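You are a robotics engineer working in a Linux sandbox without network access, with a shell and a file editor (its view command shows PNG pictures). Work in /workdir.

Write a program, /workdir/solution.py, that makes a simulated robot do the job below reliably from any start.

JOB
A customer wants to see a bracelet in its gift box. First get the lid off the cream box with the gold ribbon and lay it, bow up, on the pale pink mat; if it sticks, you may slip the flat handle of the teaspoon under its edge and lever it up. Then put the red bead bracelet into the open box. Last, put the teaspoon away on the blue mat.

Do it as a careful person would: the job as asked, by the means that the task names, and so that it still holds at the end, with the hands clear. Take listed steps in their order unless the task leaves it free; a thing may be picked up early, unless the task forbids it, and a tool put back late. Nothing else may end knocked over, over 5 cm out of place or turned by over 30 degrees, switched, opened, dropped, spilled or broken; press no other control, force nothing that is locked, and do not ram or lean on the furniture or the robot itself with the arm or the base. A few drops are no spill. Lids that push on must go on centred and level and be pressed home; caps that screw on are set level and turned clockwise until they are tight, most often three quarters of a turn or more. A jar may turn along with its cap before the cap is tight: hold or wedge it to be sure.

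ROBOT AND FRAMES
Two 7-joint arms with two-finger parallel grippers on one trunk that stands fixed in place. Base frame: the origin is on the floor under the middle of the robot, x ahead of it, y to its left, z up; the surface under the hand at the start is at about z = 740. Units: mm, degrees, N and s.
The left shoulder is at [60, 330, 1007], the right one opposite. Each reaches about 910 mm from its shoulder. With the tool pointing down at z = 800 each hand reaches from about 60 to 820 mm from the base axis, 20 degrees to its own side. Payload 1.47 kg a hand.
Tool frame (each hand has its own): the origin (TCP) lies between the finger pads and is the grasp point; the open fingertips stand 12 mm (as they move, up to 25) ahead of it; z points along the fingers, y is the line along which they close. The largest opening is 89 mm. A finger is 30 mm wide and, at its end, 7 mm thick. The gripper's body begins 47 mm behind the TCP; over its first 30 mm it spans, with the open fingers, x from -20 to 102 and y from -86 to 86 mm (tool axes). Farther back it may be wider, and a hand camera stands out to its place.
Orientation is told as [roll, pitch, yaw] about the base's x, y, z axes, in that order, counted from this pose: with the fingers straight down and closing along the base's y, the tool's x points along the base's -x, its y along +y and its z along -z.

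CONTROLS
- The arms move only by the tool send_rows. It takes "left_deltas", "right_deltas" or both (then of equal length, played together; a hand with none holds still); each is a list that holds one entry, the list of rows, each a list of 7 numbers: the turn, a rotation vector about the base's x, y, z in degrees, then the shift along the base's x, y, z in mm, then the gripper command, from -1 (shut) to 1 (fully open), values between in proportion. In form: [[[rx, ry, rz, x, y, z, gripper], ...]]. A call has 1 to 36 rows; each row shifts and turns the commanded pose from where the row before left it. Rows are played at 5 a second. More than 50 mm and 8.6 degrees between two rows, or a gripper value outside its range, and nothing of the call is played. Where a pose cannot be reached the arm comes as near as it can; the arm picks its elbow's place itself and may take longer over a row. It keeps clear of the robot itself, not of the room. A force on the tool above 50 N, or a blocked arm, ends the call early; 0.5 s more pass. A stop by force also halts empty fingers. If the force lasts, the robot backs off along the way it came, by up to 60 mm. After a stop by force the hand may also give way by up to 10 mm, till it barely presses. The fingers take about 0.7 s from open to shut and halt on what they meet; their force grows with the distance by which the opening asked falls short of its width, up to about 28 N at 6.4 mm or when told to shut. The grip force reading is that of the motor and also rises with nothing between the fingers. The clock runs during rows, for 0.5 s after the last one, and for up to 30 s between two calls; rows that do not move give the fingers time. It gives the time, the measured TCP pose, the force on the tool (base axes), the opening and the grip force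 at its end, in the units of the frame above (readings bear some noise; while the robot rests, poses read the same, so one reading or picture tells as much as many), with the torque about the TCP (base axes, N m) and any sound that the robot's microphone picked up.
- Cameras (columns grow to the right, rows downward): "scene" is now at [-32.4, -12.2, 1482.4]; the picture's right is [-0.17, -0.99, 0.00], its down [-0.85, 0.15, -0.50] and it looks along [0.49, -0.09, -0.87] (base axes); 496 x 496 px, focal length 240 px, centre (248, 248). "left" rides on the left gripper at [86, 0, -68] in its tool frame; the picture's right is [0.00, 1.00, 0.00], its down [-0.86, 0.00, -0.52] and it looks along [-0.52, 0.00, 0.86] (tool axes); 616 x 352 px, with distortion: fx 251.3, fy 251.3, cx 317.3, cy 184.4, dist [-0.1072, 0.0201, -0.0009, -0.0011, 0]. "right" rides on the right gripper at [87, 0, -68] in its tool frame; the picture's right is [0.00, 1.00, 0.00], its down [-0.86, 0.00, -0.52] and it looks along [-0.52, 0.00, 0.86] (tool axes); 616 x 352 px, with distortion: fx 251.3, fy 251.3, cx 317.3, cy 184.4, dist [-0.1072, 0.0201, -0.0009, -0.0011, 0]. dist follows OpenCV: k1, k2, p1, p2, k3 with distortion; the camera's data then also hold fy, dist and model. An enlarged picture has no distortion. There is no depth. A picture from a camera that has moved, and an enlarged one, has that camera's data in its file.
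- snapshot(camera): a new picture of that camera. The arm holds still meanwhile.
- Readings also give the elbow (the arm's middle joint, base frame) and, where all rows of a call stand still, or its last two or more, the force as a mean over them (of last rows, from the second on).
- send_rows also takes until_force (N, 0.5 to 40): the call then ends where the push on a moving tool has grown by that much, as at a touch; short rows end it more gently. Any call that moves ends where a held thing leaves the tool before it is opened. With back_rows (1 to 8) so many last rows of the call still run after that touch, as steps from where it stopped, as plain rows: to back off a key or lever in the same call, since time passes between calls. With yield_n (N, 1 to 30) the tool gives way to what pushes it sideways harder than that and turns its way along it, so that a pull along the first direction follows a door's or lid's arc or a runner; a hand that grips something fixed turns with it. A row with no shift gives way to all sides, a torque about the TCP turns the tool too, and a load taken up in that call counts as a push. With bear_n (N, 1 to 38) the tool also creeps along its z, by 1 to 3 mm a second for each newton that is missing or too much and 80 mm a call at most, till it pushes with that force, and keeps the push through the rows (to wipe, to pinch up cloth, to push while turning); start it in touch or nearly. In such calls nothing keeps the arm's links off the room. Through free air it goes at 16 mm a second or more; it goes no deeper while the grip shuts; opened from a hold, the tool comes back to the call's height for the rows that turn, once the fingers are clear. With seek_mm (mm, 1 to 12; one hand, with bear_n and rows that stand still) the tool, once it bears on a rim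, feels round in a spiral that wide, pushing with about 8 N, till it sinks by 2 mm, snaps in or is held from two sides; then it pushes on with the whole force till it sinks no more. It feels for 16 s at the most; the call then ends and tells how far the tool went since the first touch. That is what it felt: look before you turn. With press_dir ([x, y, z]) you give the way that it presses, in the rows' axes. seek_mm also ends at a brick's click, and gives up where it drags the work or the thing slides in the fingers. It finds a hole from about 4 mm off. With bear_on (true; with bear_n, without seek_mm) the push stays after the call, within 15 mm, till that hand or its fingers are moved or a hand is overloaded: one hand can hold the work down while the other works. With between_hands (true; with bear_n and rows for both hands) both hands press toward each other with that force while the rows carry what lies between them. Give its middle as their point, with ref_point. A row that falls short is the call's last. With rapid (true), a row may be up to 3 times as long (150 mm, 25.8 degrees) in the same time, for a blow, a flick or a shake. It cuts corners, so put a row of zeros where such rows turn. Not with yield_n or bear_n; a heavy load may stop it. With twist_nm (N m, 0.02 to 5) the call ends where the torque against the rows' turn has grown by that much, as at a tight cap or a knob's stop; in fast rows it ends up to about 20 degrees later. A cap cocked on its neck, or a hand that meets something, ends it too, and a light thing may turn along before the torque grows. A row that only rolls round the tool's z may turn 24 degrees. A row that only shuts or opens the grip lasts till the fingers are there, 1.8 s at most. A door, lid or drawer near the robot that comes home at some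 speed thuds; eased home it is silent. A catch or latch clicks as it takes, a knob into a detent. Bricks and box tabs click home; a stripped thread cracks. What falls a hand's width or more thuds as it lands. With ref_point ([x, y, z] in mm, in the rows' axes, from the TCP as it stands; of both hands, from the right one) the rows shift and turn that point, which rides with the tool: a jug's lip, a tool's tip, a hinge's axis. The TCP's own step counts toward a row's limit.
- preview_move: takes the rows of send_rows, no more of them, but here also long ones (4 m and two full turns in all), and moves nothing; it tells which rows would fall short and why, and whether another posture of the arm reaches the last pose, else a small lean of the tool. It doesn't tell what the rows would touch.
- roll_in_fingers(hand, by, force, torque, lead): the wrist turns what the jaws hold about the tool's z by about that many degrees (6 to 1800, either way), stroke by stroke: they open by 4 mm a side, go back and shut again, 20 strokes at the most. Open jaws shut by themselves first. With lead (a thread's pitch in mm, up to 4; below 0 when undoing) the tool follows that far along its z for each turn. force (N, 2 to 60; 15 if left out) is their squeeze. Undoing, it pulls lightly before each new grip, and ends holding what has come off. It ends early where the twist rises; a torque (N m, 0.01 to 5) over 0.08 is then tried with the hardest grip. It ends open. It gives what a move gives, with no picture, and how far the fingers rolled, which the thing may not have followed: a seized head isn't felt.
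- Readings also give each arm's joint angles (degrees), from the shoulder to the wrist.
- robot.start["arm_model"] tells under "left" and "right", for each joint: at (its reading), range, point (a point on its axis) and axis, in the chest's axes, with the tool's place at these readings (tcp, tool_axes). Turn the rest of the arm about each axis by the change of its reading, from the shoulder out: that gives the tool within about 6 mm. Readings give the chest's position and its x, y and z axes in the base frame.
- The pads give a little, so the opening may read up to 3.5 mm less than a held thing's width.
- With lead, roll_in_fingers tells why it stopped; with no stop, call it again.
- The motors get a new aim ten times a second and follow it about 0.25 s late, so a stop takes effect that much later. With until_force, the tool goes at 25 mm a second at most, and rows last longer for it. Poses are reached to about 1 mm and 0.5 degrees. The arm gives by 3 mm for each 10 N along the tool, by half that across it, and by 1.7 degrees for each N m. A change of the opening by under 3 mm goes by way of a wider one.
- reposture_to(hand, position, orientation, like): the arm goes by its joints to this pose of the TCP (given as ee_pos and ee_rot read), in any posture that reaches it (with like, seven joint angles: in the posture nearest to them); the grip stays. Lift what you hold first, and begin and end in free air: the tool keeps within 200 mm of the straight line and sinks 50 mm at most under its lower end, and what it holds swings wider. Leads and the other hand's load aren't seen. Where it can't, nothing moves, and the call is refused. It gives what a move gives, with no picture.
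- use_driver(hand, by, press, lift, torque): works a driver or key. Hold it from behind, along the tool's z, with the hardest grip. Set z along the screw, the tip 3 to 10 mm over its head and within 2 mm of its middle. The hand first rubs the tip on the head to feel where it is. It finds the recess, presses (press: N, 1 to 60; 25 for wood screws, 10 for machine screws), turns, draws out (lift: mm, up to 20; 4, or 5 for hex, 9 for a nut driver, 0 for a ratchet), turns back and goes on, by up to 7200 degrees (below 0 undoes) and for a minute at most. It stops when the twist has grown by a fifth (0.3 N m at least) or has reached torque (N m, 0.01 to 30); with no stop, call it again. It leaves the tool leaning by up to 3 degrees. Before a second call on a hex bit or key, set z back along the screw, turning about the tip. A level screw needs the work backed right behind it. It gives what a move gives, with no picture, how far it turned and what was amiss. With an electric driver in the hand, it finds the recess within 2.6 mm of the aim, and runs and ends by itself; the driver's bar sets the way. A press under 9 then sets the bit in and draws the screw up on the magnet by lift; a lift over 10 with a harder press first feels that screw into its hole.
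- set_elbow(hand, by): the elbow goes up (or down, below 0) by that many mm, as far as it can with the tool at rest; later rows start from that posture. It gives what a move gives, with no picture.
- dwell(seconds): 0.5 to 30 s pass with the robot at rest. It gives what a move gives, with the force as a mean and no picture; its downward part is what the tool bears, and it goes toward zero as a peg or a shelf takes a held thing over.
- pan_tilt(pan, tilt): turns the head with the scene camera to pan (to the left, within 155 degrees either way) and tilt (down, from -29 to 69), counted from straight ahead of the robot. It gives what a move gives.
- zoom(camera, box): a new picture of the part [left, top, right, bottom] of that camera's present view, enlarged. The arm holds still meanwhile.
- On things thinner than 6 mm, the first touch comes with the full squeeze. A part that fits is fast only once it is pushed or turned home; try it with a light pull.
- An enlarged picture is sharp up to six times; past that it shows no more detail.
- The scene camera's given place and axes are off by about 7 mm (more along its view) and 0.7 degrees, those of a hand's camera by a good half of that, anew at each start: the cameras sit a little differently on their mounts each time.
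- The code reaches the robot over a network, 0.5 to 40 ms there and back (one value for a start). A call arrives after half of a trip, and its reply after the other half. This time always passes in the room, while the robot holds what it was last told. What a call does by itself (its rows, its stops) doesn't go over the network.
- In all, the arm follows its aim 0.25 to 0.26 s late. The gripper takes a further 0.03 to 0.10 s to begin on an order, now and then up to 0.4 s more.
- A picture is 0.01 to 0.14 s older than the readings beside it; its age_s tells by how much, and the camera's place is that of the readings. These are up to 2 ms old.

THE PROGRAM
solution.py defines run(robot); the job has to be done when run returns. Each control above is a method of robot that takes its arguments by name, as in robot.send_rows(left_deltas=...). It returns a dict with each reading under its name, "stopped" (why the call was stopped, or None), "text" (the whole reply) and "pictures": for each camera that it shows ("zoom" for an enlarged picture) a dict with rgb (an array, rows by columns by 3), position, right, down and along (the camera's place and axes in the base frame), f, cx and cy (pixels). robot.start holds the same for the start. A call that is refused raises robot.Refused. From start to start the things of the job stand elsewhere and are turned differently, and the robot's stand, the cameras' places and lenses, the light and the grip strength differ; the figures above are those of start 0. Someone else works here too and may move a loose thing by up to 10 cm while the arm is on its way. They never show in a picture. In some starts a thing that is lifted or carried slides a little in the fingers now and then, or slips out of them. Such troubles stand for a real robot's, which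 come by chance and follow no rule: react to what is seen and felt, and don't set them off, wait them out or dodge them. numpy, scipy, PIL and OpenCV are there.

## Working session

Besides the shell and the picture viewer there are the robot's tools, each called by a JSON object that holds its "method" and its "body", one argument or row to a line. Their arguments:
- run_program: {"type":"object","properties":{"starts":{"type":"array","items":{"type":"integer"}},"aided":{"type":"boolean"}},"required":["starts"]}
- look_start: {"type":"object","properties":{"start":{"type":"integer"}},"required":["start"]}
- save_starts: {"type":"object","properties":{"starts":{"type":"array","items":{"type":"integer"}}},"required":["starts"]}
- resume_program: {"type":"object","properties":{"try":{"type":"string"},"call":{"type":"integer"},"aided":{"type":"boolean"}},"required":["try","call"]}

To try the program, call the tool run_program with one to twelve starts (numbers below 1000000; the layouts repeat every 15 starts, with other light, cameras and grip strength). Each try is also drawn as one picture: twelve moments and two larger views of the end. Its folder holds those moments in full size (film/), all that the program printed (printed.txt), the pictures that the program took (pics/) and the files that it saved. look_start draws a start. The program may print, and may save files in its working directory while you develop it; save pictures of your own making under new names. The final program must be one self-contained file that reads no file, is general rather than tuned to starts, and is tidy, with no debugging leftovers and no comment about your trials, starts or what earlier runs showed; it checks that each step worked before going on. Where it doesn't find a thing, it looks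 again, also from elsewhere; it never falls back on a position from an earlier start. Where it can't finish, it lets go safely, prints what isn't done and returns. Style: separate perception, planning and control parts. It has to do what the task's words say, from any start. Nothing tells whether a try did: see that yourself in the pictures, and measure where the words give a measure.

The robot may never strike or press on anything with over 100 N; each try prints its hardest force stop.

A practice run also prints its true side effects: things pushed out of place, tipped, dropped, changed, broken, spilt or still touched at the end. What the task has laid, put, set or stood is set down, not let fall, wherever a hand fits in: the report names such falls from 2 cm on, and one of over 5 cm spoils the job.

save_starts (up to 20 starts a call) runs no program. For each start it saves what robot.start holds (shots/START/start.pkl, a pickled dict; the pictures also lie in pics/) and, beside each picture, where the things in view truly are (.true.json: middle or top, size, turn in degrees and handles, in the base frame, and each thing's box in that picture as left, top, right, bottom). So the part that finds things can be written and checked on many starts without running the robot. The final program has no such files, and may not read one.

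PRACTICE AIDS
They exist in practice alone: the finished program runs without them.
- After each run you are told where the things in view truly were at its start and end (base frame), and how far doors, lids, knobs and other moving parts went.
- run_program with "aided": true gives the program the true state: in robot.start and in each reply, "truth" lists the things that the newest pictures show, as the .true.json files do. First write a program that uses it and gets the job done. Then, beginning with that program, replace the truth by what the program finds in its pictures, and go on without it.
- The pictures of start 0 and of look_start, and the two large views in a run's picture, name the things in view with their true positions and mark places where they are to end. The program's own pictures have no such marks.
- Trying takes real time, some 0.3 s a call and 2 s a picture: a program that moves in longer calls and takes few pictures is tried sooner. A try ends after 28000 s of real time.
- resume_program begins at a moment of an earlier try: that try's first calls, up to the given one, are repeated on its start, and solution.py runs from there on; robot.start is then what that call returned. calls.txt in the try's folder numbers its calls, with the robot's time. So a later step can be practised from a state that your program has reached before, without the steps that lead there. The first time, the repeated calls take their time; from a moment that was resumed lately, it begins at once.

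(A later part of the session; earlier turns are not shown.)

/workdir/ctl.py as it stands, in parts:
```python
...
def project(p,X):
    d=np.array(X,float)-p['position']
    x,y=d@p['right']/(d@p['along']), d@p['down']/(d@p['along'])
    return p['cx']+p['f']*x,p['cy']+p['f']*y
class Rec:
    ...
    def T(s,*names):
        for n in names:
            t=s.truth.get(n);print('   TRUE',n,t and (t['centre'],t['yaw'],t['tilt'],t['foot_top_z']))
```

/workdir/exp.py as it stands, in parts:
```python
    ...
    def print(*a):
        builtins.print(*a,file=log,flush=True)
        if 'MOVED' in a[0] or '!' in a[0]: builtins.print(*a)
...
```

View /workdir/pics/m.png

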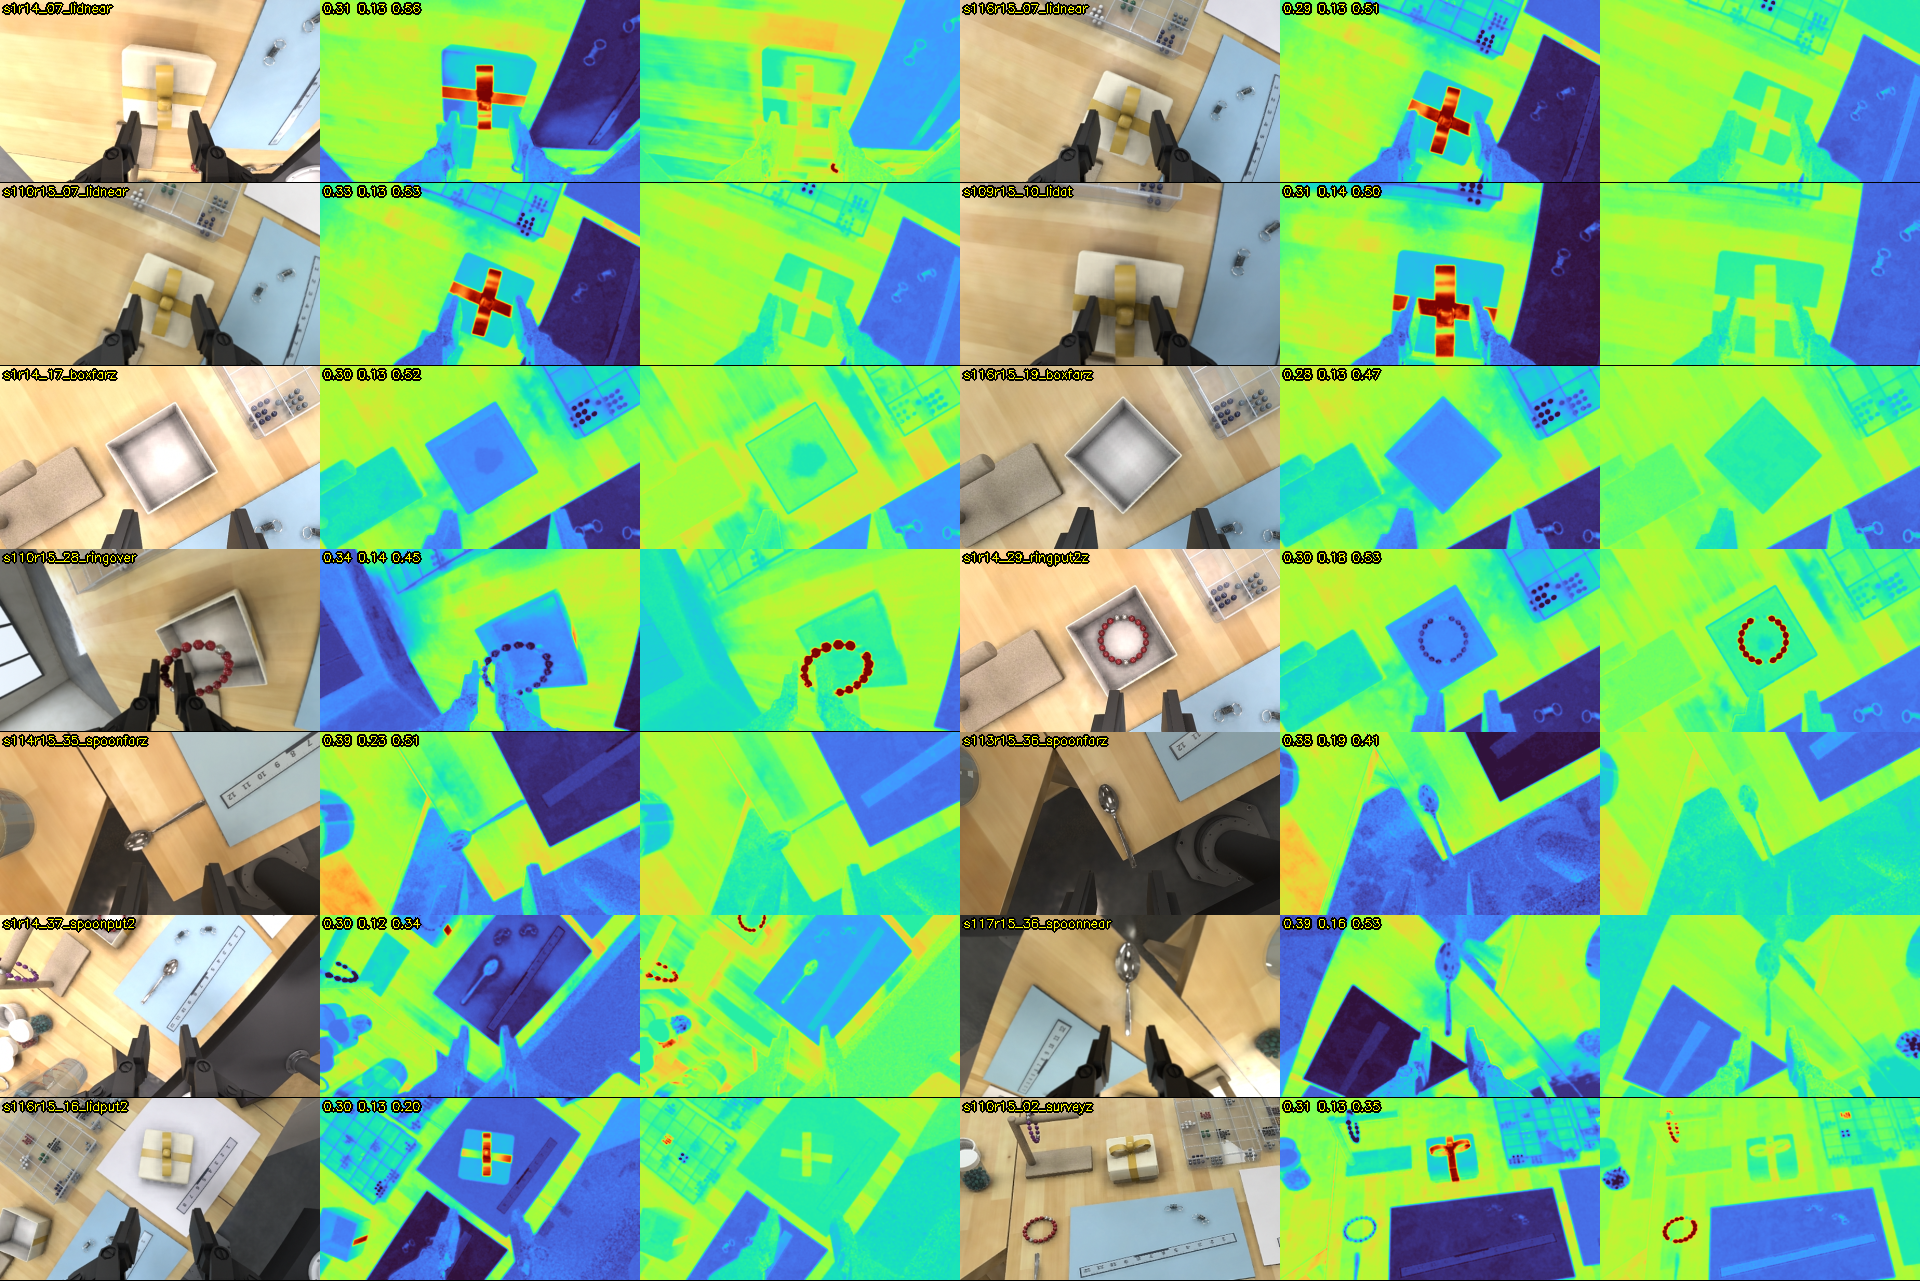

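```bash
cd /workdir; mkdir -p src; cat > src/a_head.py <<'E'
"""Show a bracelet in its gift box: lid onto the pink mat, bracelet into the box, spoon onto the blue mat.

The file has four parts: perception (pictures -> where things are), planning (things -> hand poses),
control (hand poses -> robot calls) and the job, which ties them together and checks every step.
Lengths are in mm, angles in degrees, forces in N; places are in the base frame.
"""
from dataclasses import dataclass, replace
from functools import cached_property
from itertools import product

import cv2
import numpy as np
from scipy import ndimage, optimize
from scipy.spatial.transform import Rotation

# The desk and the things of the job.
DESK_Z = 740.0
MAT_THICKNESS = 4.0
BOX_SIDE, BOX_HEIGHT, BOX_WALL = 101.0, 42.0, 2.0
LID_SIDE, LID_SKIRT, LID_SEATED_Z = 109.0, 29.0, DESK_Z + 45.0
RIBBON_WIDTH, BOW_LENGTH, BOW_HEIGHT = 18.0, 92.0, 23.0
BOW_SKEW = 98.0                                   # from the ribbon's line to the bow's
RING_RADIUS, BEAD_RADIUS = 33.0, 5.5
SPOON_LENGTH, BOWL_LENGTH, BOWL_WIDTH, SPOON_RISE = 140.0, 46.0, 29.0, 8.0

# The robot.
SHOULDERS = {"left": np.array([60.0, 330.0, 1007.0]), "right": np.array([60.0, -330.0, 1007.0])}
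FINGER_HALF_WIDTH = 15.0
FULL_OPENING = 89.0
FINGERS_DOWN = np.diag([-1.0, 1.0, -1.0])
UP = np.array([0.0, 0.0, 1.0])


def heading(angle):
    """The level unit vector (or vectors) at this angle from the base's x axis."""
    angle = np.radians(angle)
    return np.stack([np.cos(angle), np.sin(angle), np.zeros_like(angle)], axis=-1)


def bearing(vector):
    return float(np.degrees(np.arctan2(vector[1], vector[0])))


def wrap(angle, period=360.0):
    return (angle + period / 2) % period - period / 2


def rotation(vector):
    return Rotation.from_rotvec(vector, degrees=True).as_matrix()


def at_height(point, z):
    return np.array([point[0], point[1], z], float)


def level_distance(a, b):
    return float(np.hypot(a[0] - b[0], a[1] - b[1]))


def ramp(value, zero, one):
    """0 at `zero`, 1 at `one`, linear between them and constant beyond."""
    return np.clip((value - zero) / (one - zero), 0, 1)


def fingertip_lead(opening):
    """How far the fingertips stand ahead of the TCP."""
    return float(np.interp(opening, [0, 15, 30, 45, 60, 75, 89], [24.4, 25.1, 24.8, 23.5, 21.1, 17.2, 12.2]))


@dataclass(frozen=True, eq=False)
class Pose:
    """A place, a turn about the vertical and then a lean: the way and angle by which 'down' is swung aside."""
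    point: np.ndarray
    yaw: float = 0.0
    lean: np.ndarray = (0.0, 0.0)

    def __post_init__(self):
        object.__setattr__(self, "point", np.array(self.point, float))
        object.__setattr__(self, "lean", np.array(self.lean, float)[:2])

    @classmethod
    def of(cls, point, axes, near_yaw=0.0):
        """The pose with these axes, its yaw counted on from `near_yaw`."""
        down = -axes[:, 2]
        lean = np.degrees(np.arccos(np.clip(-down[2], -1, 1))) * heading(bearing(down))
        yaw = bearing(cls(point, 0.0, lean).axes.T @ axes[:, 0])
        return cls(point, near_yaw + wrap(yaw - near_yaw), lean)

    @cached_property
    def axes(self):
        return rotation([self.lean[1], -self.lean[0], 0]) @ rotation([0, 0, self.yaw])

    @property
    def tool_axes(self):
        """The tool frame of a hand in this pose."""
        return self.axes @ FINGERS_DOWN

    @property
    def tilt(self):
        return float(np.linalg.norm(self.lean))

    def place(self, local):
        return self.point + np.asarray(local) @ self.axes.T

    def local(self, points):
        return (np.asarray(points) - self.point) @ self.axes

    def shifted(self, shift):
        return replace(self, point=self.point + shift)

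    def towards(self, other, share):
        return Pose(self.point + share * (other.point - self.point), self.yaw + share * (other.yaw - self.yaw),
                    self.lean + share * (other.lean - self.lean))


E
cat > src/b_see.py <<'E'
# ======================================================================================== perception

class View:
    """One picture as colour layers, with the means to look up points of the room in them.

    The layers are logarithms of colour ratios, counted from the colour of the desk's wood in the
    same picture, so that exposure and colour cast drop out.
    """

    def __init__(self, picture, hand=None, opening=0.0):
        self.camera = picture
        self.origin = np.array(picture["position"], float)
        self.axes = np.array([picture["right"], picture["down"], picture["along"]], float)
        rgb = cv2.GaussianBlur(picture["rgb"].astype(np.float32), (0, 0), 0.7)
        red, green, blue = cv2.split(np.log(rgb + 8))
        yellow, warm = green - blue, red - green
        wood = (yellow > 0.2) & (yellow < 0.55) & (warm > 0.03) & (warm < 0.35) & (rgb[..., 1] > 90)
        self.yellow = yellow - (np.median(yellow[wood]) if wood.mean() > 0.02 else 0.33)
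        self.warm = warm - (np.median(warm[wood]) if wood.mean() > 0.02 else 0.15)
        self.light = green - (np.median(green[wood]) if wood.mean() > 0.02 else 5.2)
        self.clear = np.ones(green.shape, np.float32)
        if hand is not None:
            self._hide_fingers(hand, opening)

    def _hide_fingers(self, hand, opening):
        inner, tip = opening / 2 - 3, -fingertip_lead(opening) - 3
        for side in (-1, 1):
            for front, back, thickness in ((tip, 5, 21), (0, 45, 48)):
                block = list(product((-19, 19), (side * inner, side * (inner + thickness)), (front, back)))
                fill(self.clear, self.pixels(hand.place(block)), 0)

    def pixels(self, points):
        camera = self.camera
        local = (np.asarray(points) - self.origin) @ self.axes.T
        flat = local[..., :2] / np.maximum(local[..., 2:], 1.0)
        if camera.get("dist") is not None:
            square = np.minimum((flat ** 2).sum(-1, keepdims=True), 4.0)
            flat = flat * (1 + camera["dist"][0] * square + camera["dist"][1] * square ** 2)
        return flat * [camera["f"], camera.get("fy", camera["f"])] + [camera["cx"], camera["cy"]]

    def sample(self, layer, points):
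        return lookup(layer, self.pixels(points))

    def mean(self, layer, points):
        """The layer's mean over those of the points that can be seen; it fades where few of them can."""
        pixels = self.pixels(points)
        seen = lookup(self.clear, pixels)
        return float((lookup(layer, pixels) * seen).sum() / max(seen.sum(), 0.4 * seen.size))

    def onto_height(self, point, z):
        """Where the line of sight through the point meets the height z."""
        ray = point - self.origin
        return self.origin + ray * (z - self.origin[2]) / ray[2]

    @cached_property
    def gold(self):
        return ramp(self.yellow, 0.08, 0.2) * ramp(self.warm, 0.25, 0.18) * ramp(self.light, -1.2, -0.9)

    @cached_property
    def pale(self):
        return ramp(self.yellow, -0.06, -0.16) * ramp(self.light, -1.2, -0.9) * (1 - self.blue)

    @cached_property
    def red(self):
        return ramp(self.warm, 0.15, 0.4) * ramp(self.warm + self.yellow, -0.2, 0.0)

    @cached_property
    def blue(self):
        return ramp(self.warm, -0.19, -0.25) * ramp(self.yellow, -0.25, -0.31) * ramp(self.light, -0.6, -0.4)

    @cached_property
    def pink(self):
        return ramp(self.yellow, -0.2, -0.26) * ramp(self.light, -0.15, 0.0) * (1 - self.blue)

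    @cached_property
    def steel(self):
        """Grey or dark: neither wood nor the blue mat."""
        grey = ramp(-self.yellow + 0.15 * ramp(self.light, -0.1, -0.7), 0.12, 0.26)
        return grey * (1 - self.blue) * (1 - self.red)


def lookup(layer, pixels):
    pixels = np.asarray(pixels, np.float32)
    table = pixels if pixels.ndim == 3 else pixels.reshape(1, -1, 2)
    return cv2.remap(layer, table, None, cv2.INTER_LINEAR).reshape(pixels.shape[:-1])


def fill(image, pixels, value):
    """Paint the convex hull of the pixels."""
    hull = cv2.convexHull(np.clip(pixels * 16, -1e6, 1e6).round().astype(np.int32))
    cv2.fillConvexPoly(image, hull, value, shift=4)


class Plan:
    """A level square grid around a point, on which a view's layers appear as from straight above."""

    def __init__(self, centre, half, step):
        self.step = step
        line = np.arange(-half, half + step / 2, step)
        self.points = centre + np.stack([*np.meshgrid(line, line), np.zeros((line.size,) * 2)], axis=-1)

    def of(self, view, layer):
        return view.sample(layer * view.clear, self.points)

    def kernel(self, half):
        """The x and y offsets of the cells of a filter that reaches so far."""
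        count = int(half / self.step)
        return np.mgrid[-count:count + 1, -count:count + 1][::-1] * self.step

    def disc(self, radius):
        return (np.hypot(*self.kernel(radius)) <= radius).astype(np.uint8)

    def cells(self, points):
        return (np.asarray(points)[..., :2] - self.points[0, 0, :2]) / self.step

    def peaks(self, score, count, least):
        """The cells of the highest local maxima, best first."""
        tops = np.argwhere((score == ndimage.maximum_filter(score, int(50 / self.step))) & (score > least))
        return sorted(map(tuple, tops), key=lambda cell: -score[cell])[:count]


def average(layer, mask):
    return cv2.filter2D(layer, -1, (mask / mask.sum()).astype(np.float32), borderType=cv2.BORDER_CONSTANT)


@dataclass(frozen=True)
class Sighting:
    pose: Pose
    score: float


def best_of(sightings, least):
    best = max(sightings, key=lambda sighting: sighting.score, default=None)
    return best if best and best.score >= least else None


def refine(view, score, pose, shift=4.0, turn=0.0, depth=0.0, lean=0.0):
    """Climb to the pose with the best score. The numbers are first steps; what has none stays as it is."""
    steps = np.array([shift, shift, depth, turn, lean, lean])
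    free = np.flatnonzero(steps)
    ray = (pose.point - view.origin) / np.linalg.norm(pose.point - view.origin)

    def changed(values):
        change = np.zeros(6)
        change[free] = values * steps[free]
        return Pose(pose.point + [*change[:2], 0] + change[2] * ray, pose.yaw + change[3], pose.lean + change[4:])

    values = np.zeros(free.size)
    for size in (1.0, -0.5):
        simplex = values + size * np.vstack([np.zeros(free.size), np.eye(free.size)])
        result = optimize.minimize(lambda trial: -score(changed(trial)), values, method="Nelder-Mead",
                                   options={"initial_simplex": simplex, "xatol": 0.05, "fatol": 1e-3})
        values = result.x
    return Sighting(changed(values), -float(result.fun))


def cuboid(side, height):
    """The corners of a square block that hangs under the origin."""
    return np.array(list(product((-side / 2, side / 2), (-side / 2, side / 2), (0, -height))))


def outline_contrast(view, corners):
    """How much of the outline of a convex body lies on a step in the picture's yellowness (0 to 1)."""
    hull = cv2.convexHull(view.pixels(corners).astype(np.float32))[:, 0]
    sides = np.roll(hull, -1, axis=0) - hull
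    lengths = np.linalg.norm(sides, axis=1) + 1e-6
    outward = (sides[:, ::-1] * [1, -1] / lengths[:, None])[:, None]
    rim = hull[:, None] + np.linspace(0.08, 0.92, 12)[:, None] * sides[:, None]
    contrast = 0.0
    for gap in max(1.0, lengths.sum() / 400) * np.array([1.0, 2.5, 6.0]):
        inside, outside = rim - gap * outward, rim + gap * outward
        seen = lookup(view.clear, inside) * lookup(view.clear, outside) * lengths[:, None]
        step = ramp(abs(lookup(view.yellow, outside) - lookup(view.yellow, inside)), 0.02, 0.16)
        contrast += (step * seen).sum() / max(seen.sum(), 0.5 * 12 * lengths.sum()) / 3
    return contrast


def gold_parts():
    """The ribbon and bow as convex bodies, from the middle of the lid's top; x runs along the ribbon."""
    half, edge = RIBBON_WIDTH / 2, LID_SIDE / 2
    along, across = heading(BOW_SKEW), heading(BOW_SKEW + 90)
    turns = heading(np.arange(0, 360, 30))
    radius = BOW_LENGTH / 4
    loop = radius * (1 + turns[:, :1]) * along + BOW_HEIGHT / 2 * (1 + turns[:, 1:2]) * UP
    loop = np.vstack([loop + half * across, loop - half * across])
    band = np.array(list(product((-edge, edge), (-half, half), (0,))))
    skirt = np.array(list(product((edge,), (-half, half), (0, -LID_SKIRT))))
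    return [band, loop, loop * [-1, -1, 1]], {1: skirt, -1: skirt * [-1, 1, 1]}


def fit_lid(view, guesses, tilted):
    """The best pose of the lid near the guesses, by the gold that it should show and by its outline."""
    on_top, on_skirt = gold_parts()
    frame = view.pixels(guesses[0].place(cuboid(LID_SIDE + 50, 70) + 30 * UP))
    low = np.maximum(frame.min(0), 0).astype(int)
    high = np.minimum(frame.max(0), view.clear.shape[::-1]).astype(int)
    if (high - low).min() < 8:
        return Sighting(guesses[0], 0.0)
    clear = view.clear[low[1]:high[1], low[0]:high[0]]
    gold = view.gold[low[1]:high[1], low[0]:high[0]] * clear
    gold_area = gold.sum()

    def score(pose):
        eye = pose.local(view.origin)
        expected = np.zeros_like(gold)
        for part in on_top + [skirt for side, skirt in on_skirt.items() if side * eye[0] > LID_SIDE / 2]:
            fill(expected, view.pixels(pose.place(part)) - low, 1)
        overlap = 2 * np.vdot(expected, gold) / (np.vdot(expected, clear) + gold_area + 1)
        return 0.7 * overlap + 0.3 * outline_contrast(view, pose.place(cuboid(LID_SIDE, LID_SKIRT)))

    guesses = sorted(guesses, key=score, reverse=True)
    rivals = [guesses[0]] + [guess for guess in guesses if abs(wrap(guess.yaw - guesses[0].yaw, 180)) > 45][:1]
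    fits = [refine(view, score, guess, turn=6, depth=8 if tilted else 0) for guess in rivals]
    best = best_of(fits, 0)
    if tilted:
        leaning = best_of([refine(view, score, fit.pose, turn=3, depth=6, lean=10) for fit in fits], 0)
        if leaning.score > best.score + 0.02:
            best = leaning
    return best


def find_lid(view, centre, half, close):
    """The middle of the lid's top and the line of its ribbon. A close view also tells its height and tilt."""
    plan = Plan(at_height(centre, centre[2] if close else LID_SEATED_Z), half + 60, 3.0)
    gold, pale = plan.of(view, view.gold), plan.of(view, view.pale)
    likeness = np.minimum(average(gold, plan.disc(35)), average(pale, plan.disc(60)))
    sightings = []
    for cell in plan.peaks(likeness * average(gold, plan.disc(24)), 2, 0.03):
        sightings.append(fit_lid(view, [Pose(plan.points[cell], yaw) for yaw in range(0, 180, 10)], close))
    return best_of(sightings, 0.55)


def find_box(view, centre, half):
    """The middle of the open box's rim and the line of one side."""
    plan = Plan(at_height(centre, DESK_Z + BOX_HEIGHT), half + 80, 3.0)
    pale = plan.of(view, view.pale)
    inside = np.array(list(product(np.linspace(-40, 40, 7), np.linspace(-40, 40, 7), (0,))))

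    def score(pose):
        filled = view.mean(np.maximum(view.pale, view.red), pose.place(inside))
        return outline_contrast(view, pose.place(cuboid(BOX_SIDE, BOX_HEIGHT))) * filled

    sightings = []
    for cell in plan.peaks(2 * average(pale, plan.disc(55)) - average(pale, plan.disc(85)), 3, 0.4):
        guesses = [Pose(plan.points[cell] + [x, y, 0], yaw)
                   for x, y, yaw in product((-10, 0, 10), (-10, 0, 10), range(0, 90, 10))]
        sightings.append(refine(view, score, max(guesses, key=score), turn=5, depth=4))
    return best_of([s for s in sightings if abs(s.pose.point[2] - DESK_Z - BOX_HEIGHT) < 20], 0.5)


def ring_score(view, pose):
    circle = heading(np.arange(0, 360, 5))
    beads = np.vstack([circle * (RING_RADIUS + offset) for offset in (-4, -2, 0, 2, 4)])
    beside = np.vstack([circle * (RING_RADIUS + offset) for offset in (-14, 14)])
    return view.mean(view.red, pose.place(beads)) - view.mean(view.red, pose.place(beside))


def fit_ring(view, guess):
    """The best pose of the bracelet near the guess, with its height and tilt."""
    def score(pose):
        return ring_score(view, pose) - 0.002 * np.linalg.norm(pose.lean - guess.lean)

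    return refine(view, score, refine(view, score, guess, depth=6).pose, shift=2, depth=4, lean=8)


def find_ring(view, centre, half, close):
    """The middle of the red bracelet. A close view also tells its height and tilt."""
    plan = Plan(at_height(centre, DESK_Z + BEAD_RADIUS + 2), half + 50, 2.0)
    red = plan.of(view, view.red)
    radius = np.hypot(*plan.kernel(RING_RADIUS + 8))
    likeness = average(red, abs(radius - RING_RADIUS) < 7) - average(red, radius < RING_RADIUS - 14)
    guesses = [Pose(plan.points[cell]) for cell in plan.peaks(likeness, 2, 0.1)]
    if close:
        return best_of([fit_ring(view, guess) for guess in guesses], 0.35)
    return best_of([refine(view, lambda pose: ring_score(view, pose), guess) for guess in guesses], 0.25)


def spoon_zones(x, y):
    """Masks over offsets from the spoon's middle (x toward the bowl): bowl, round it, handle, either side."""
    tip = SPOON_LENGTH / 2
    neck = tip - BOWL_LENGTH

    def oval(margin):
        return np.hypot((x - tip + BOWL_LENGTH / 2) / (BOWL_LENGTH / 2 + margin), y / (BOWL_WIDTH / 2 + margin)) < 1

    stem = (x > -tip + 2) & (x < neck - 4)
    return [oval(-1), oval(9) & ~oval(2) & ((x > neck + 15) | (abs(y) > 6)), stem & (abs(y) < 3),
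            stem & (y > 6) & (y < 12), stem & (y < -6) & (y > -12)]


def spoon_likeness(bowl, round_bowl, handle, left, right):
    parts = bowl - round_bowl, handle - np.maximum(left, right)
    return (2 * np.minimum(*parts) + np.maximum(*parts)) / 3


def find_spoon(view, centre, half):
    """The middle of the spoon and the way that its bowl points."""
    plan = Plan(at_height(centre, DESK_Z + SPOON_RISE), half + 80, 2.0)
    dark = plan.of(view, (view.light < -0.55).astype(np.float32))
    floor = cv2.dilate(cv2.morphologyEx(dark, cv2.MORPH_OPEN, plan.disc(11)), plan.disc(2))
    steel = plan.of(view, view.steel) * (1 - 0.7 * floor) + 0.3 * (1 - view.sample(view.clear, plan.points))
    x, y = plan.kernel(SPOON_LENGTH / 2 + 10)
    yaws = np.arange(0, 360, 6)
    likeness = np.array([spoon_likeness(*(average(steel, zone) for zone in spoon_zones(c * x + s * y, c * y - s * x)))
                         for c, s, _ in heading(yaws)])
    zones = [np.stack([x[zone], y[zone], 0 * x[zone]], axis=-1) for zone in spoon_zones(x, y)]

    def score(pose):
        return spoon_likeness(*(lookup(steel, plan.cells(pose.place(zone))).mean() for zone in zones))

    guesses = [Pose(plan.points[cell], yaws[likeness.argmax(0)[cell]]) for cell in plan.peaks(likeness.max(0), 3, 0.15)]
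    return best_of([refine(view, score, guess, shift=2, turn=3) for guess in guesses], 0.3)


@dataclass(frozen=True, eq=False)
class Mat:
    plan: Plan
    corners: np.ndarray
    room: np.ndarray                                  # per cell: how far the mat's edge or a thing on it is

    @property
    def middle(self):
        return at_height(self.corners.mean(0), DESK_Z + MAT_THICKNESS)

    def room_at(self, points):
        return lookup(self.room, self.plan.cells(points))

    def margin(self, point):
        """How far inside the mat's edge the point lies."""
        return cv2.pointPolygonTest(self.corners, (float(point[0]), float(point[1])), True)


def find_mat(view, colour, centre, half):
    """The largest rectangle of this colour ('blue' or 'pink') that lies wholly in view, and its free room."""
    plan = Plan(at_height(centre, DESK_Z + MAT_THICKNESS), half + 200, 2.0)
    coloured = plan.of(view, getattr(view, colour)) > 0.5
    light = view.sample(view.light, plan.points)
    marks = abs(light - cv2.GaussianBlur(light, (0, 0), 2.5)) > 0.04
    patches = cv2.morphologyEx(coloured.astype(np.uint8), cv2.MORPH_OPEN, plan.disc(8))
    contours, _ = cv2.findContours(patches, cv2.RETR_EXTERNAL, cv2.CHAIN_APPROX_SIMPLE)
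    for contour in sorted(contours, key=cv2.contourArea, reverse=True):
        rectangle = cv2.minAreaRect(contour)
        sides = np.array(rectangle[1]) * plan.step
        if sides.min() > 200 and sides.max() < 450 and cv2.contourArea(contour) > 0.75 * np.prod(rectangle[1]):
            cells = cv2.boxPoints(rectangle)
            free = np.zeros_like(patches)
            fill(free, cells, 1)
            room = cv2.distanceTransform(free * (coloured & ~marks), cv2.DIST_L2, 5) * plan.step
            return Mat(plan, (cells * plan.step + plan.points[0, 0, :2]).astype(np.float32), room)
    return None


E
cat > ev.py <<'E'
import glob,pickle,sys,time,os
from multiprocessing import Pool
exec(open('src/a_head.py').read()+open('src/b_see.py').read())
cv2.setNumThreads(1)
np.set_printoptions(precision=1,suppress=True,linewidth=170)
def load(f):
    d=pickle.load(open(f,'rb'));c=d['cam']
    if c=='scene':v=View(d['pic'])
    else:
        r=d['reading'][c];R=Rotation.from_euler('xyz',r[c+'_ee_rot'],degrees=True).as_matrix()
        d['hand']=Pose.of(r[c+'_ee_pos'],R);v=View(d['pic'],d['hand'],r[c+'_grip_width'])
    return d,v
NAMES=dict(lid='box lid',box='gift box',ring='red stock bracelet',spoon='bead spoon')
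def one(a):
    kind,f=a;d,v=load(f);T={t['name']:t for t in d['truth'] or []};fresh=NAMES[kind] in T;t=T.get(NAMES[kind]) or d['all'].get(NAMES[kind])
    if t is None:return f,None,None,None,0,fresh
    C=np.array(t['centre'],float);rng=np.random.default_rng(len(f));far='survey' in d['tag']
    if kind=='lid':C[2]+=3
    if kind=='box':C[2]+=21
    if kind=='ring':C[2]+=1.5
    c,h=(np.array([520,100,740.]),400) if far else (C+[*rng.uniform(-40,40,2),0],110)
    t0=time.time()
    s={'lid':lambda:find_lid(v,c,h,not far),'box':lambda:find_box(v,c,h),'ring':lambda:find_ring(v,c,h,not far),'spoon':lambda:find_spoon(v,c,h)}[kind]()
    dt=time.time()-t0
    if s is None:return f,None,None,t,dt,fresh
    dy={'lid':wrap(s.pose.yaw-t['yaw']+90,180),'box':wrap(s.pose.yaw-t['yaw'],90),'ring':0,'spoon':wrap(s.pose.yaw-t['yaw'])}[kind]
    return f,np.r_[s.pose.point-C,dy,s.pose.tilt-(t['tilt'] if kind!='spoon' else 0)],s.score,t,dt,fresh
if __name__=='__main__':
    kind=sys.argv[1]
    with Pool(2) as P:
        for g in sys.argv[2:]:
            fs=[f for f in sorted(glob.glob('data/'+g+'.pkl')) if 's112r15' not in f or 'survey' in f]
            res=[r for r in P.map(one,[(kind,f) for f in fs]) if r[3] is not None]
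            lim=28 if 'survey' in g else 10
            ok=[r for r in res if r[1] is not None and np.hypot(*r[1][:2])<lim and abs(r[1][2])<12 and abs(r[1][3])<8 and abs(r[1][4])<8]
            if ok:
                E=np.array([r[1] for r in ok]);print(g,len(ok),'/',len(res),'mean',E.mean(0),'sd',E.std(0),'max',abs(E).max(0),'score %.2f %.2f'%(min(r[2] for r in ok),np.median([r[2] for r in ok])),'t %.1f'%np.mean([r[4] for r in res]))
            else:print(g,0,'/',len(res))
            for r in res:
                if not any(r is o for o in ok):print('    BAD',r[0][5:-4],r[1],r[2] and round(r[2],2),'tilt',r[3]['tilt'],'' if r[5] else 'unseen')
E
time python3 ev.py lid '*surveyz' '*04_survey' '*lidfar' '*lidfarz' '*lidnear' '*lidnearz' '*lidlow' '*lidat' '*lidheld' '*lidput' '*lidput2' '*lidput3' 's113*boxfar*'
```

```text
*surveyz 13 / 14 mean [ 0.5 -1.8  0.   0.   0. ] sd [11.   6.3  0.   0.8  0. ] max [22.7 16.4  0.   1.2  0. ] score 0.76 0.79 t 0.1
    BAD s114r15_02_surveyz [-27.8 -21.    0.   -1.1   0. ] 0.78 tilt 0 
*04_survey 0 / 14
    BAD s105r15_04_survey None None tilt 0 
    BAD s108r15_04_survey None None tilt 0 
    BAD s109r15_04_survey None None tilt 0 
    BAD s110r15_04_survey None None tilt 0 
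    BAD s111r15_04_survey None None tilt 0 
    BAD s112r15_04_survey None None tilt 0 
    BAD s113r15_04_survey None None tilt 0 
    BAD s114r15_04_survey None None tilt 0 
    BAD s115r15_04_survey None None tilt 0 
    BAD s116r15_04_survey None None tilt 0 
    BAD s117r15_04_survey None None tilt 0 
    BAD s119r15_04_survey None None tilt 0 
    BAD s1r14_04_survey None None tilt 0 
    BAD s2r14_04_survey None None tilt 0 
*lidfar 13 / 13 mean [ 0.4  0.9  0.9 -0.2  0. ] sd [2.7 3.4 4.2 0.5 0. ] max [4.9 7.3 8.5 1.1 0. ] score 0.84 0.87 t 0.2
*lidfarz 13 / 13 mean [-0.5  1.   0.5 -0.1  0. ] sd [2.5 3.2 4.2 0.3 0. ] max [ 5.8  7.1 10.   0.6  0. ] score 0.87 0.90 t 0.2
*lidnear 12 / 13 mean [-0.1  0.8  0.8 -0.1  0. ] sd [2.1 3.2 3.6 0.4 0. ] max [4.7 7.8 6.3 0.7 0. ] score 0.86 0.92 t 0.2
    BAD s115r15_07_lidnear [ 2.8  1.3 12.7  0.5  0. ] 0.92 tilt 0 
*lidnearz 12 / 13 mean [-0.4  1.1 -0.1 -0.1  0. ] sd [2.3 3.2 3.8 0.3 0. ] max [5.3 7.8 6.9 0.6 0. ] score 0.88 0.93 t 0.2
    BAD s115r15_08_lidnearz [ 2.4  1.5 12.8  0.7  0. ] 0.93 tilt 0 
*lidlow 11 / 11 mean [-0.1  0.4  1.8  0.2  0. ] sd [2.1 2.3 4.1 0.3 0. ] max [4.6 4.5 9.1 0.6 0. ] score 0.90 0.92 t 0.2
*lidat 13 / 13 mean [-0.4  1.2  1.4  0.1  0. ] sd [2.  2.7 4.6 0.4 0. ] max [ 4.4  7.2 10.6  0.9  0. ] score 0.79 0.88 t 0.2
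*lidheld 7 / 13 mean [-0.6  0.8  3.6  0.3 -0.1] sd [1.6 3.3 3.9 0.5 0.3] max [ 2.7  7.4 10.9  0.8  1. ] score 0.79 0.83 t 0.2
    BAD s105r15_11_lidheld None None tilt 0 
    BAD s108r15_11_lidheld None None tilt 1 
    BAD s109r15_11_lidheld None None tilt 0 
    BAD s111r15_11_lidheld None None tilt 0 
    BAD s113r15_11_lidheld [  7.6   2.    0.9 -78.9  38.4] 0.59 tilt 0 
    BAD s1r14_10_lidheld [ 4.2 -2.8 -7.3 87.3  6.9] 0.61 tilt 0 
*lidput 11 / 13 mean [-1.1  0.6  1.1  0.   0. ] sd [2.4 3.  4.7 0.3 0. ] max [ 5.7  6.1 10.   0.7  0. ] score 0.79 0.82 t 0.2
    BAD s111r15_15_lidput None None tilt 0 
    BAD s113r15_15_lidput None None tilt 21 
*lidput2 12 / 13 mean [-0.7  0.6 -0.   0.2  0.2] sd [2.9 3.9 4.3 0.7 0.8] max [6.6 7.4 8.8 1.5 3. ] score 0.61 0.65 t 0.2
    BAD s119r15_16_lidput2 None None tilt 0 
*lidput3 1 / 13 mean [ -2.7   1.3 -10.6  -0.2   5.2] sd [0. 0. 0. 0. 0.] max [ 2.7  1.3 10.6  0.2  5.2] score 0.75 0.75 t 0.1
    BAD s105r15_17_lidput3 [  2.4  10.  -15.    1.6   0. ] 0.81 tilt 0 
    BAD s108r15_17_lidput3 [ 18.6   5.3 -22.5   0.6   0. ] 0.8 tilt 0 
    BAD s109r15_17_lidput3 [ 16.   -0.1 -19.4   1.3   0. ] 0.79 tilt 0 
    BAD s110r15_17_lidput3 [ 19.3   4.5 -25.3   0.7   0. ] 0.76 tilt 0 
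    BAD s111r15_17_lidput3 None None tilt 0 
    BAD s113r15_17_lidput3 None None tilt 21 
    BAD s115r15_17_lidput3 [17.7  6.4 -6.5 -1.1  0. ] 0.77 tilt 0 
    BAD s116r15_17_lidput3 [ 18.    1.4 -22.    1.5   0. ] 0.75 tilt 0 
    BAD s117r15_17_lidput3 [ 26.4  -2.5 -38.7  -0.4   0. ] 0.79 tilt 0 
    BAD s119r15_17_lidput3 [-25.  -10.2  37.4   0.8   0. ] 0.58 tilt 0 
    BAD s1r14_15_lidput3 [ 2.4  9.8 -8.7 -0.1  0. ] 0.79 tilt 0 
    BAD s2r14_15_lidput3 [  8.2   2.7 -17.4   1.4   0. ] 0.78 tilt 0 
s113*boxfar* 1 / 2 mean [-3.   4.5 -2.9 -0.8 -0.4] sd [0. 0. 0. 0. 0.] max [3.  4.5 2.9 0.8 0.4] score 0.85 0.85 t 0.2
    BAD s113r15_19_boxfarz [ -6.1   3.6   3.1  -1.6 -21. ] 0.76 tilt 21 
real	0m14.907s
user	0m26.545s
sys	0m0.659s
```

```bash
cd /workdir; cat > fing.py <<'E'
from ev import *
ims=[]
for f in ['data/s1r14_04_survey.pkl','data/s1r14_07_lidnear.pkl',glob.glob('data/s105r15*lidnearz.pkl')[0],glob.glob('data/s105r15*spooncarry.pkl')[0]]:
    d,v=load(f);w=d['reading']['left']['left_grip_width'];im=d['pic']['rgb'][...,::-1]
    im=(255*(im/255.)**0.6).astype(np.uint8);im=cv2.resize(im,None,fx=3,fy=3,interpolation=cv2.INTER_CUBIC)
    t=-fingertip_lead(w)
    for s in(-1,1):
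        for x in(-15,15):
            P=d['hand'].place([[x,s*w/2,t+40],[x,s*w/2,t],[x,s*(w/2+7),t],[x,s*(w/2+7),t+7]])
            cv2.polylines(im,[((v.pixels(P)+.5)*3).astype(np.int32)],False,(0,0,255) if x<0 else (0,255,0),1)
    ims.append(im[570:,330:1560]);print(w,{k:d['pic'][k] for k in('f','cx','cy')})
cv2.imwrite('pics/m.png',np.vstack(ims[:3]))
E
python3 fing.py
```

```text
88.8 {'f': 251.3, 'cx': 317.3, 'cy': 184.4}
47.5 {'f': 251.3, 'cx': 317.3, 'cy': 184.4}
47.5 {'f': 282.9, 'cx': 308.9, 'cy': 134.0}
7.2 {'f': 251.3, 'cx': 317.3, 'cy': 184.4}
```

View /workdir/pics/m.png

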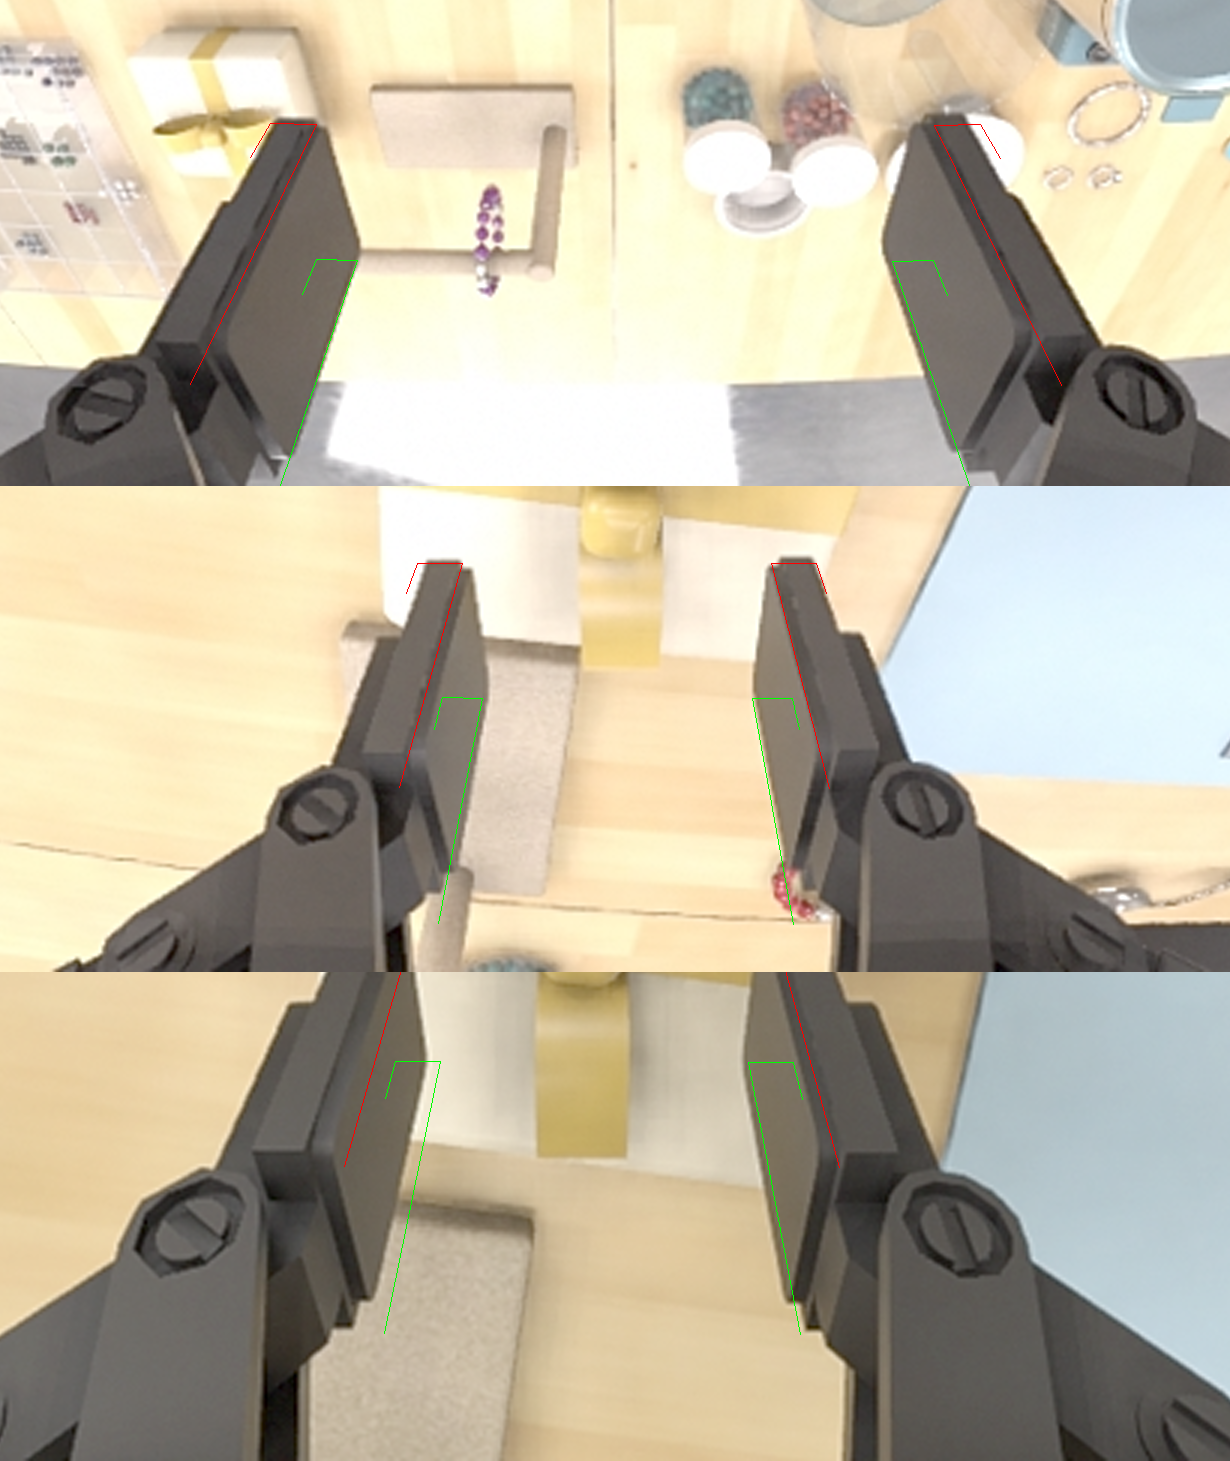

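```bash
cd /workdir; cat > cal.py <<'E'
from ev import *
def mount_error(view,hand,opening,model=(15,0,7,0)):
    tip=-fingertip_lead(opening)+model[3]
    brightness=np.minimum(np.exp(view.light),0.7)
    ins,outs=[],[]
    blocks=[hand.place(list(product((-model[0],model[0]),(side*(opening/2+model[1]),side*(opening/2+model[2])),(tip,tip+12)))) for side in(-1,1)]
    def score(error):
        total=0
        for b in blocks:
            hull=cv2.convexHull(view.pixels(b-hand.axes@error).astype(np.float32))[:,0]
            sides=np.roll(hull,-1,axis=0)-hull;lengths=np.linalg.norm(sides,axis=1)+1e-6
            outward=(sides[:,::-1]*[1,-1]/lengths[:,None])[:,None]
            rim=hull[:,None]+np.linspace(.08,.92,12)[:,None]*sides[:,None]
            for gap in (1,2.5,5):
                step=np.maximum(lookup(brightness,rim+gap*outward)-lookup(brightness,rim-gap*outward),0)
                total+=(step.mean(1)*lengths).sum()/lengths.sum()/6
        return total
    g=max((np.array(e,float) for e in product(range(-9,10,3),repeat=3)),key=score)
    r=optimize.minimize(lambda e:-score(e),g,method='Nelder-Mead',options=dict(initial_simplex=g+2*np.vstack([np.zeros(3),np.eye(3)]),xatol=.05,fatol=1e-4))
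    return r.x,-r.fun
def job(run):
    out=[]
    for tag in['04_survey','lidfar','lidnear','lidput','boxfar','ringfar','ringnear','spoonnear']:
        f=sorted(glob.glob(f'data/{run}_*{tag}.pkl'))[0];d,v=load(f)
        e,s=mount_error(v,d['hand'],d['reading']['left']['left_grip_width']);out.append((e,s))
    f=sorted(glob.glob(f'data/{run}_*lidnear.pkl'))[0];d,v=load(f);C=np.array(d['all']['box lid']['centre'])+[0,0,3]
    s=find_lid(v,C,60,True)
    return run,out,(C-s.pose.point)@d['hand'].axes
if __name__=='__main__':
    runs=sorted({f[5:].split('_')[0] for f in glob.glob('data/*.pkl')}-{'s112r15'})
    with Pool(2) as P:
        for run,out,t in P.map(job,runs):
            print(run,'lid',t,'med',np.median([e for e,s in out],0),' | '.join('%.0f %.0f %.0f (%.2f)'%(*e,s) for e,s in out))
E
time python3 cal.py
```

```text
s105r15 lid [ 0.8  1.7 -0.1] med [ 1.7  1.8 -1.9] 2 2 -1 (0.25) | 2 2 -3 (0.23) | 2 2 -3 (0.22) | 0 2 -2 (0.19) | 1 2 -2 (0.21) | 2 2 -2 (0.23) | 2 2 -2 (0.19) | 1 3 -2 (0.11)
s108r15 lid [-2.4 -2.8 -7.7] med [ -0.2  -2.4 -10.7] 0 -2 -10 (0.26) | -1 -3 -10 (0.22) | -1 -3 -10 (0.22) | -1 -2 -12 (0.19) | -0 -2 -11 (0.20) | 0 -3 -10 (0.20) | 0 -2 -11 (0.19) | -0 -2 -11 (0.16)
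s109r15 lid [-0.8  1.5  2.2] med [-0.7  1.1 -0.8] -2 1 -1 (0.24) | 0 1 -1 (0.23) | 0 1 -1 (0.22) | 0 1 -1 (0.19) | -0 0 -1 (0.22) | -2 1 -1 (0.22) | -1 1 -2 (0.18) | -1 -0 -0 (0.18)
s110r15 lid [ 0.5 -0.7  1.3] med [ 0.3 -1.5 -0.9] 0 -1 -0 (0.24) | 0 -1 -1 (0.21) | 0 -1 -1 (0.21) | 0 -1 -1 (0.19) | 0 -1 -0 (0.20) | 0 -2 -2 (0.23) | 2 -2 -3 (0.21) | 1 -2 -2 (0.22)
s111r15 lid [-1.3  0.   3.6] med [-1.4 -0.1  0.8] -3 0 1 (0.24) | -1 -0 2 (0.21) | -2 -0 2 (0.20) | -1 -0 0 (0.16) | -1 -1 1 (0.19) | -2 -0 -0 (0.20) | -1 0 -1 (0.18) | -1 0 -1 (0.20)
s113r15 lid [-1.8  4.2 -2.2] med [-1.1  4.1 -4.8] -2 5 -4 (0.25) | -1 4 -5 (0.23) | -1 4 -5 (0.22) | -1 4 -5 (0.18) | -1 4 -5 (0.21) | -2 5 -6 (0.22) | -1 5 -6 (0.21) | -1 3 -3 (0.08)
s114r15 lid [ 3.4 -2.6 -3.9] med [ 4.  -3.6 -8. ] 3 -4 -8 (0.25) | 5 -3 -9 (0.21) | 5 -3 -8 (0.21) | 4 -4 -8 (0.19) | 4 -4 -8 (0.20) | 3 -4 -9 (0.23) | 3 -4 -9 (0.21) | 4 -5 -7 (0.23)
s115r15 lid [  6.7   3.  -10.9] med [  4.6   1.4 -11.9] 4 1 -11 (0.25) | 5 2 -12 (0.22) | 5 2 -12 (0.21) | 5 2 -12 (0.20) | 5 2 -11 (0.21) | 4 1 -12 (0.22) | 5 1 -12 (0.19) | 5 1 -13 (0.19)
s116r15 lid [2.  0.4 3.3] med [ 2.4 -0.  -0.3] 3 0 0 (0.25) | 3 -0 -1 (0.23) | 3 -0 -0 (0.22) | 3 -0 -0 (0.20) | 2 0 -1 (0.22) | 2 0 -0 (0.22) | 2 0 -0 (0.19) | 2 -0 -0 (0.16)
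s117r15 lid [ 4.8 -2.3 -2.4] med [ 3.2 -2.7 -4.1] 3 -3 -4 (0.23) | 3 -2 -4 (0.20) | 3 -2 -4 (0.19) | 3 -2 -4 (0.17) | 3 -2 -4 (0.18) | 3 -3 -4 (0.21) | 3 -3 -5 (0.19) | 3 -3 -4 (0.21)
s119r15 lid [-1.4  1.4 -3.7] med [-1.6 -0.1 -4.4] -1 -1 -4 (0.24) | -2 -0 -5 (0.22) | -2 -0 -5 (0.21) | -2 0 -4 (0.18) | -2 0 -4 (0.20) | -1 -1 -4 (0.21) | -1 -0 -5 (0.19) | -2 1 -4 (0.11)
s1r14 lid [-2.1 -0.   6.3] med [-1.7 -0.3  3. ] -2 1 4 (0.23) | -2 -0 3 (0.22) | -2 -1 3 (0.21) | -2 -0 3 (0.18) | -2 -0 3 (0.20) | -1 1 3 (0.22) | -1 1 3 (0.19) | -3 -0 4 (0.10)
s2r14 lid [-4.3  1.5 -7.5] med [ -2.4   0.3 -10. ] -2 -0 -9 (0.26) | -3 1 -10 (0.22) | -3 1 -10 (0.21) | -3 1 -10 (0.20) | -3 1 -10 (0.21) | -2 -0 -10 (0.23) | -2 -0 -10 (0.21) | -2 0 -10 (0.21)
real	0m5.131s
user	0m9.337s
sys	0m0.147s
```

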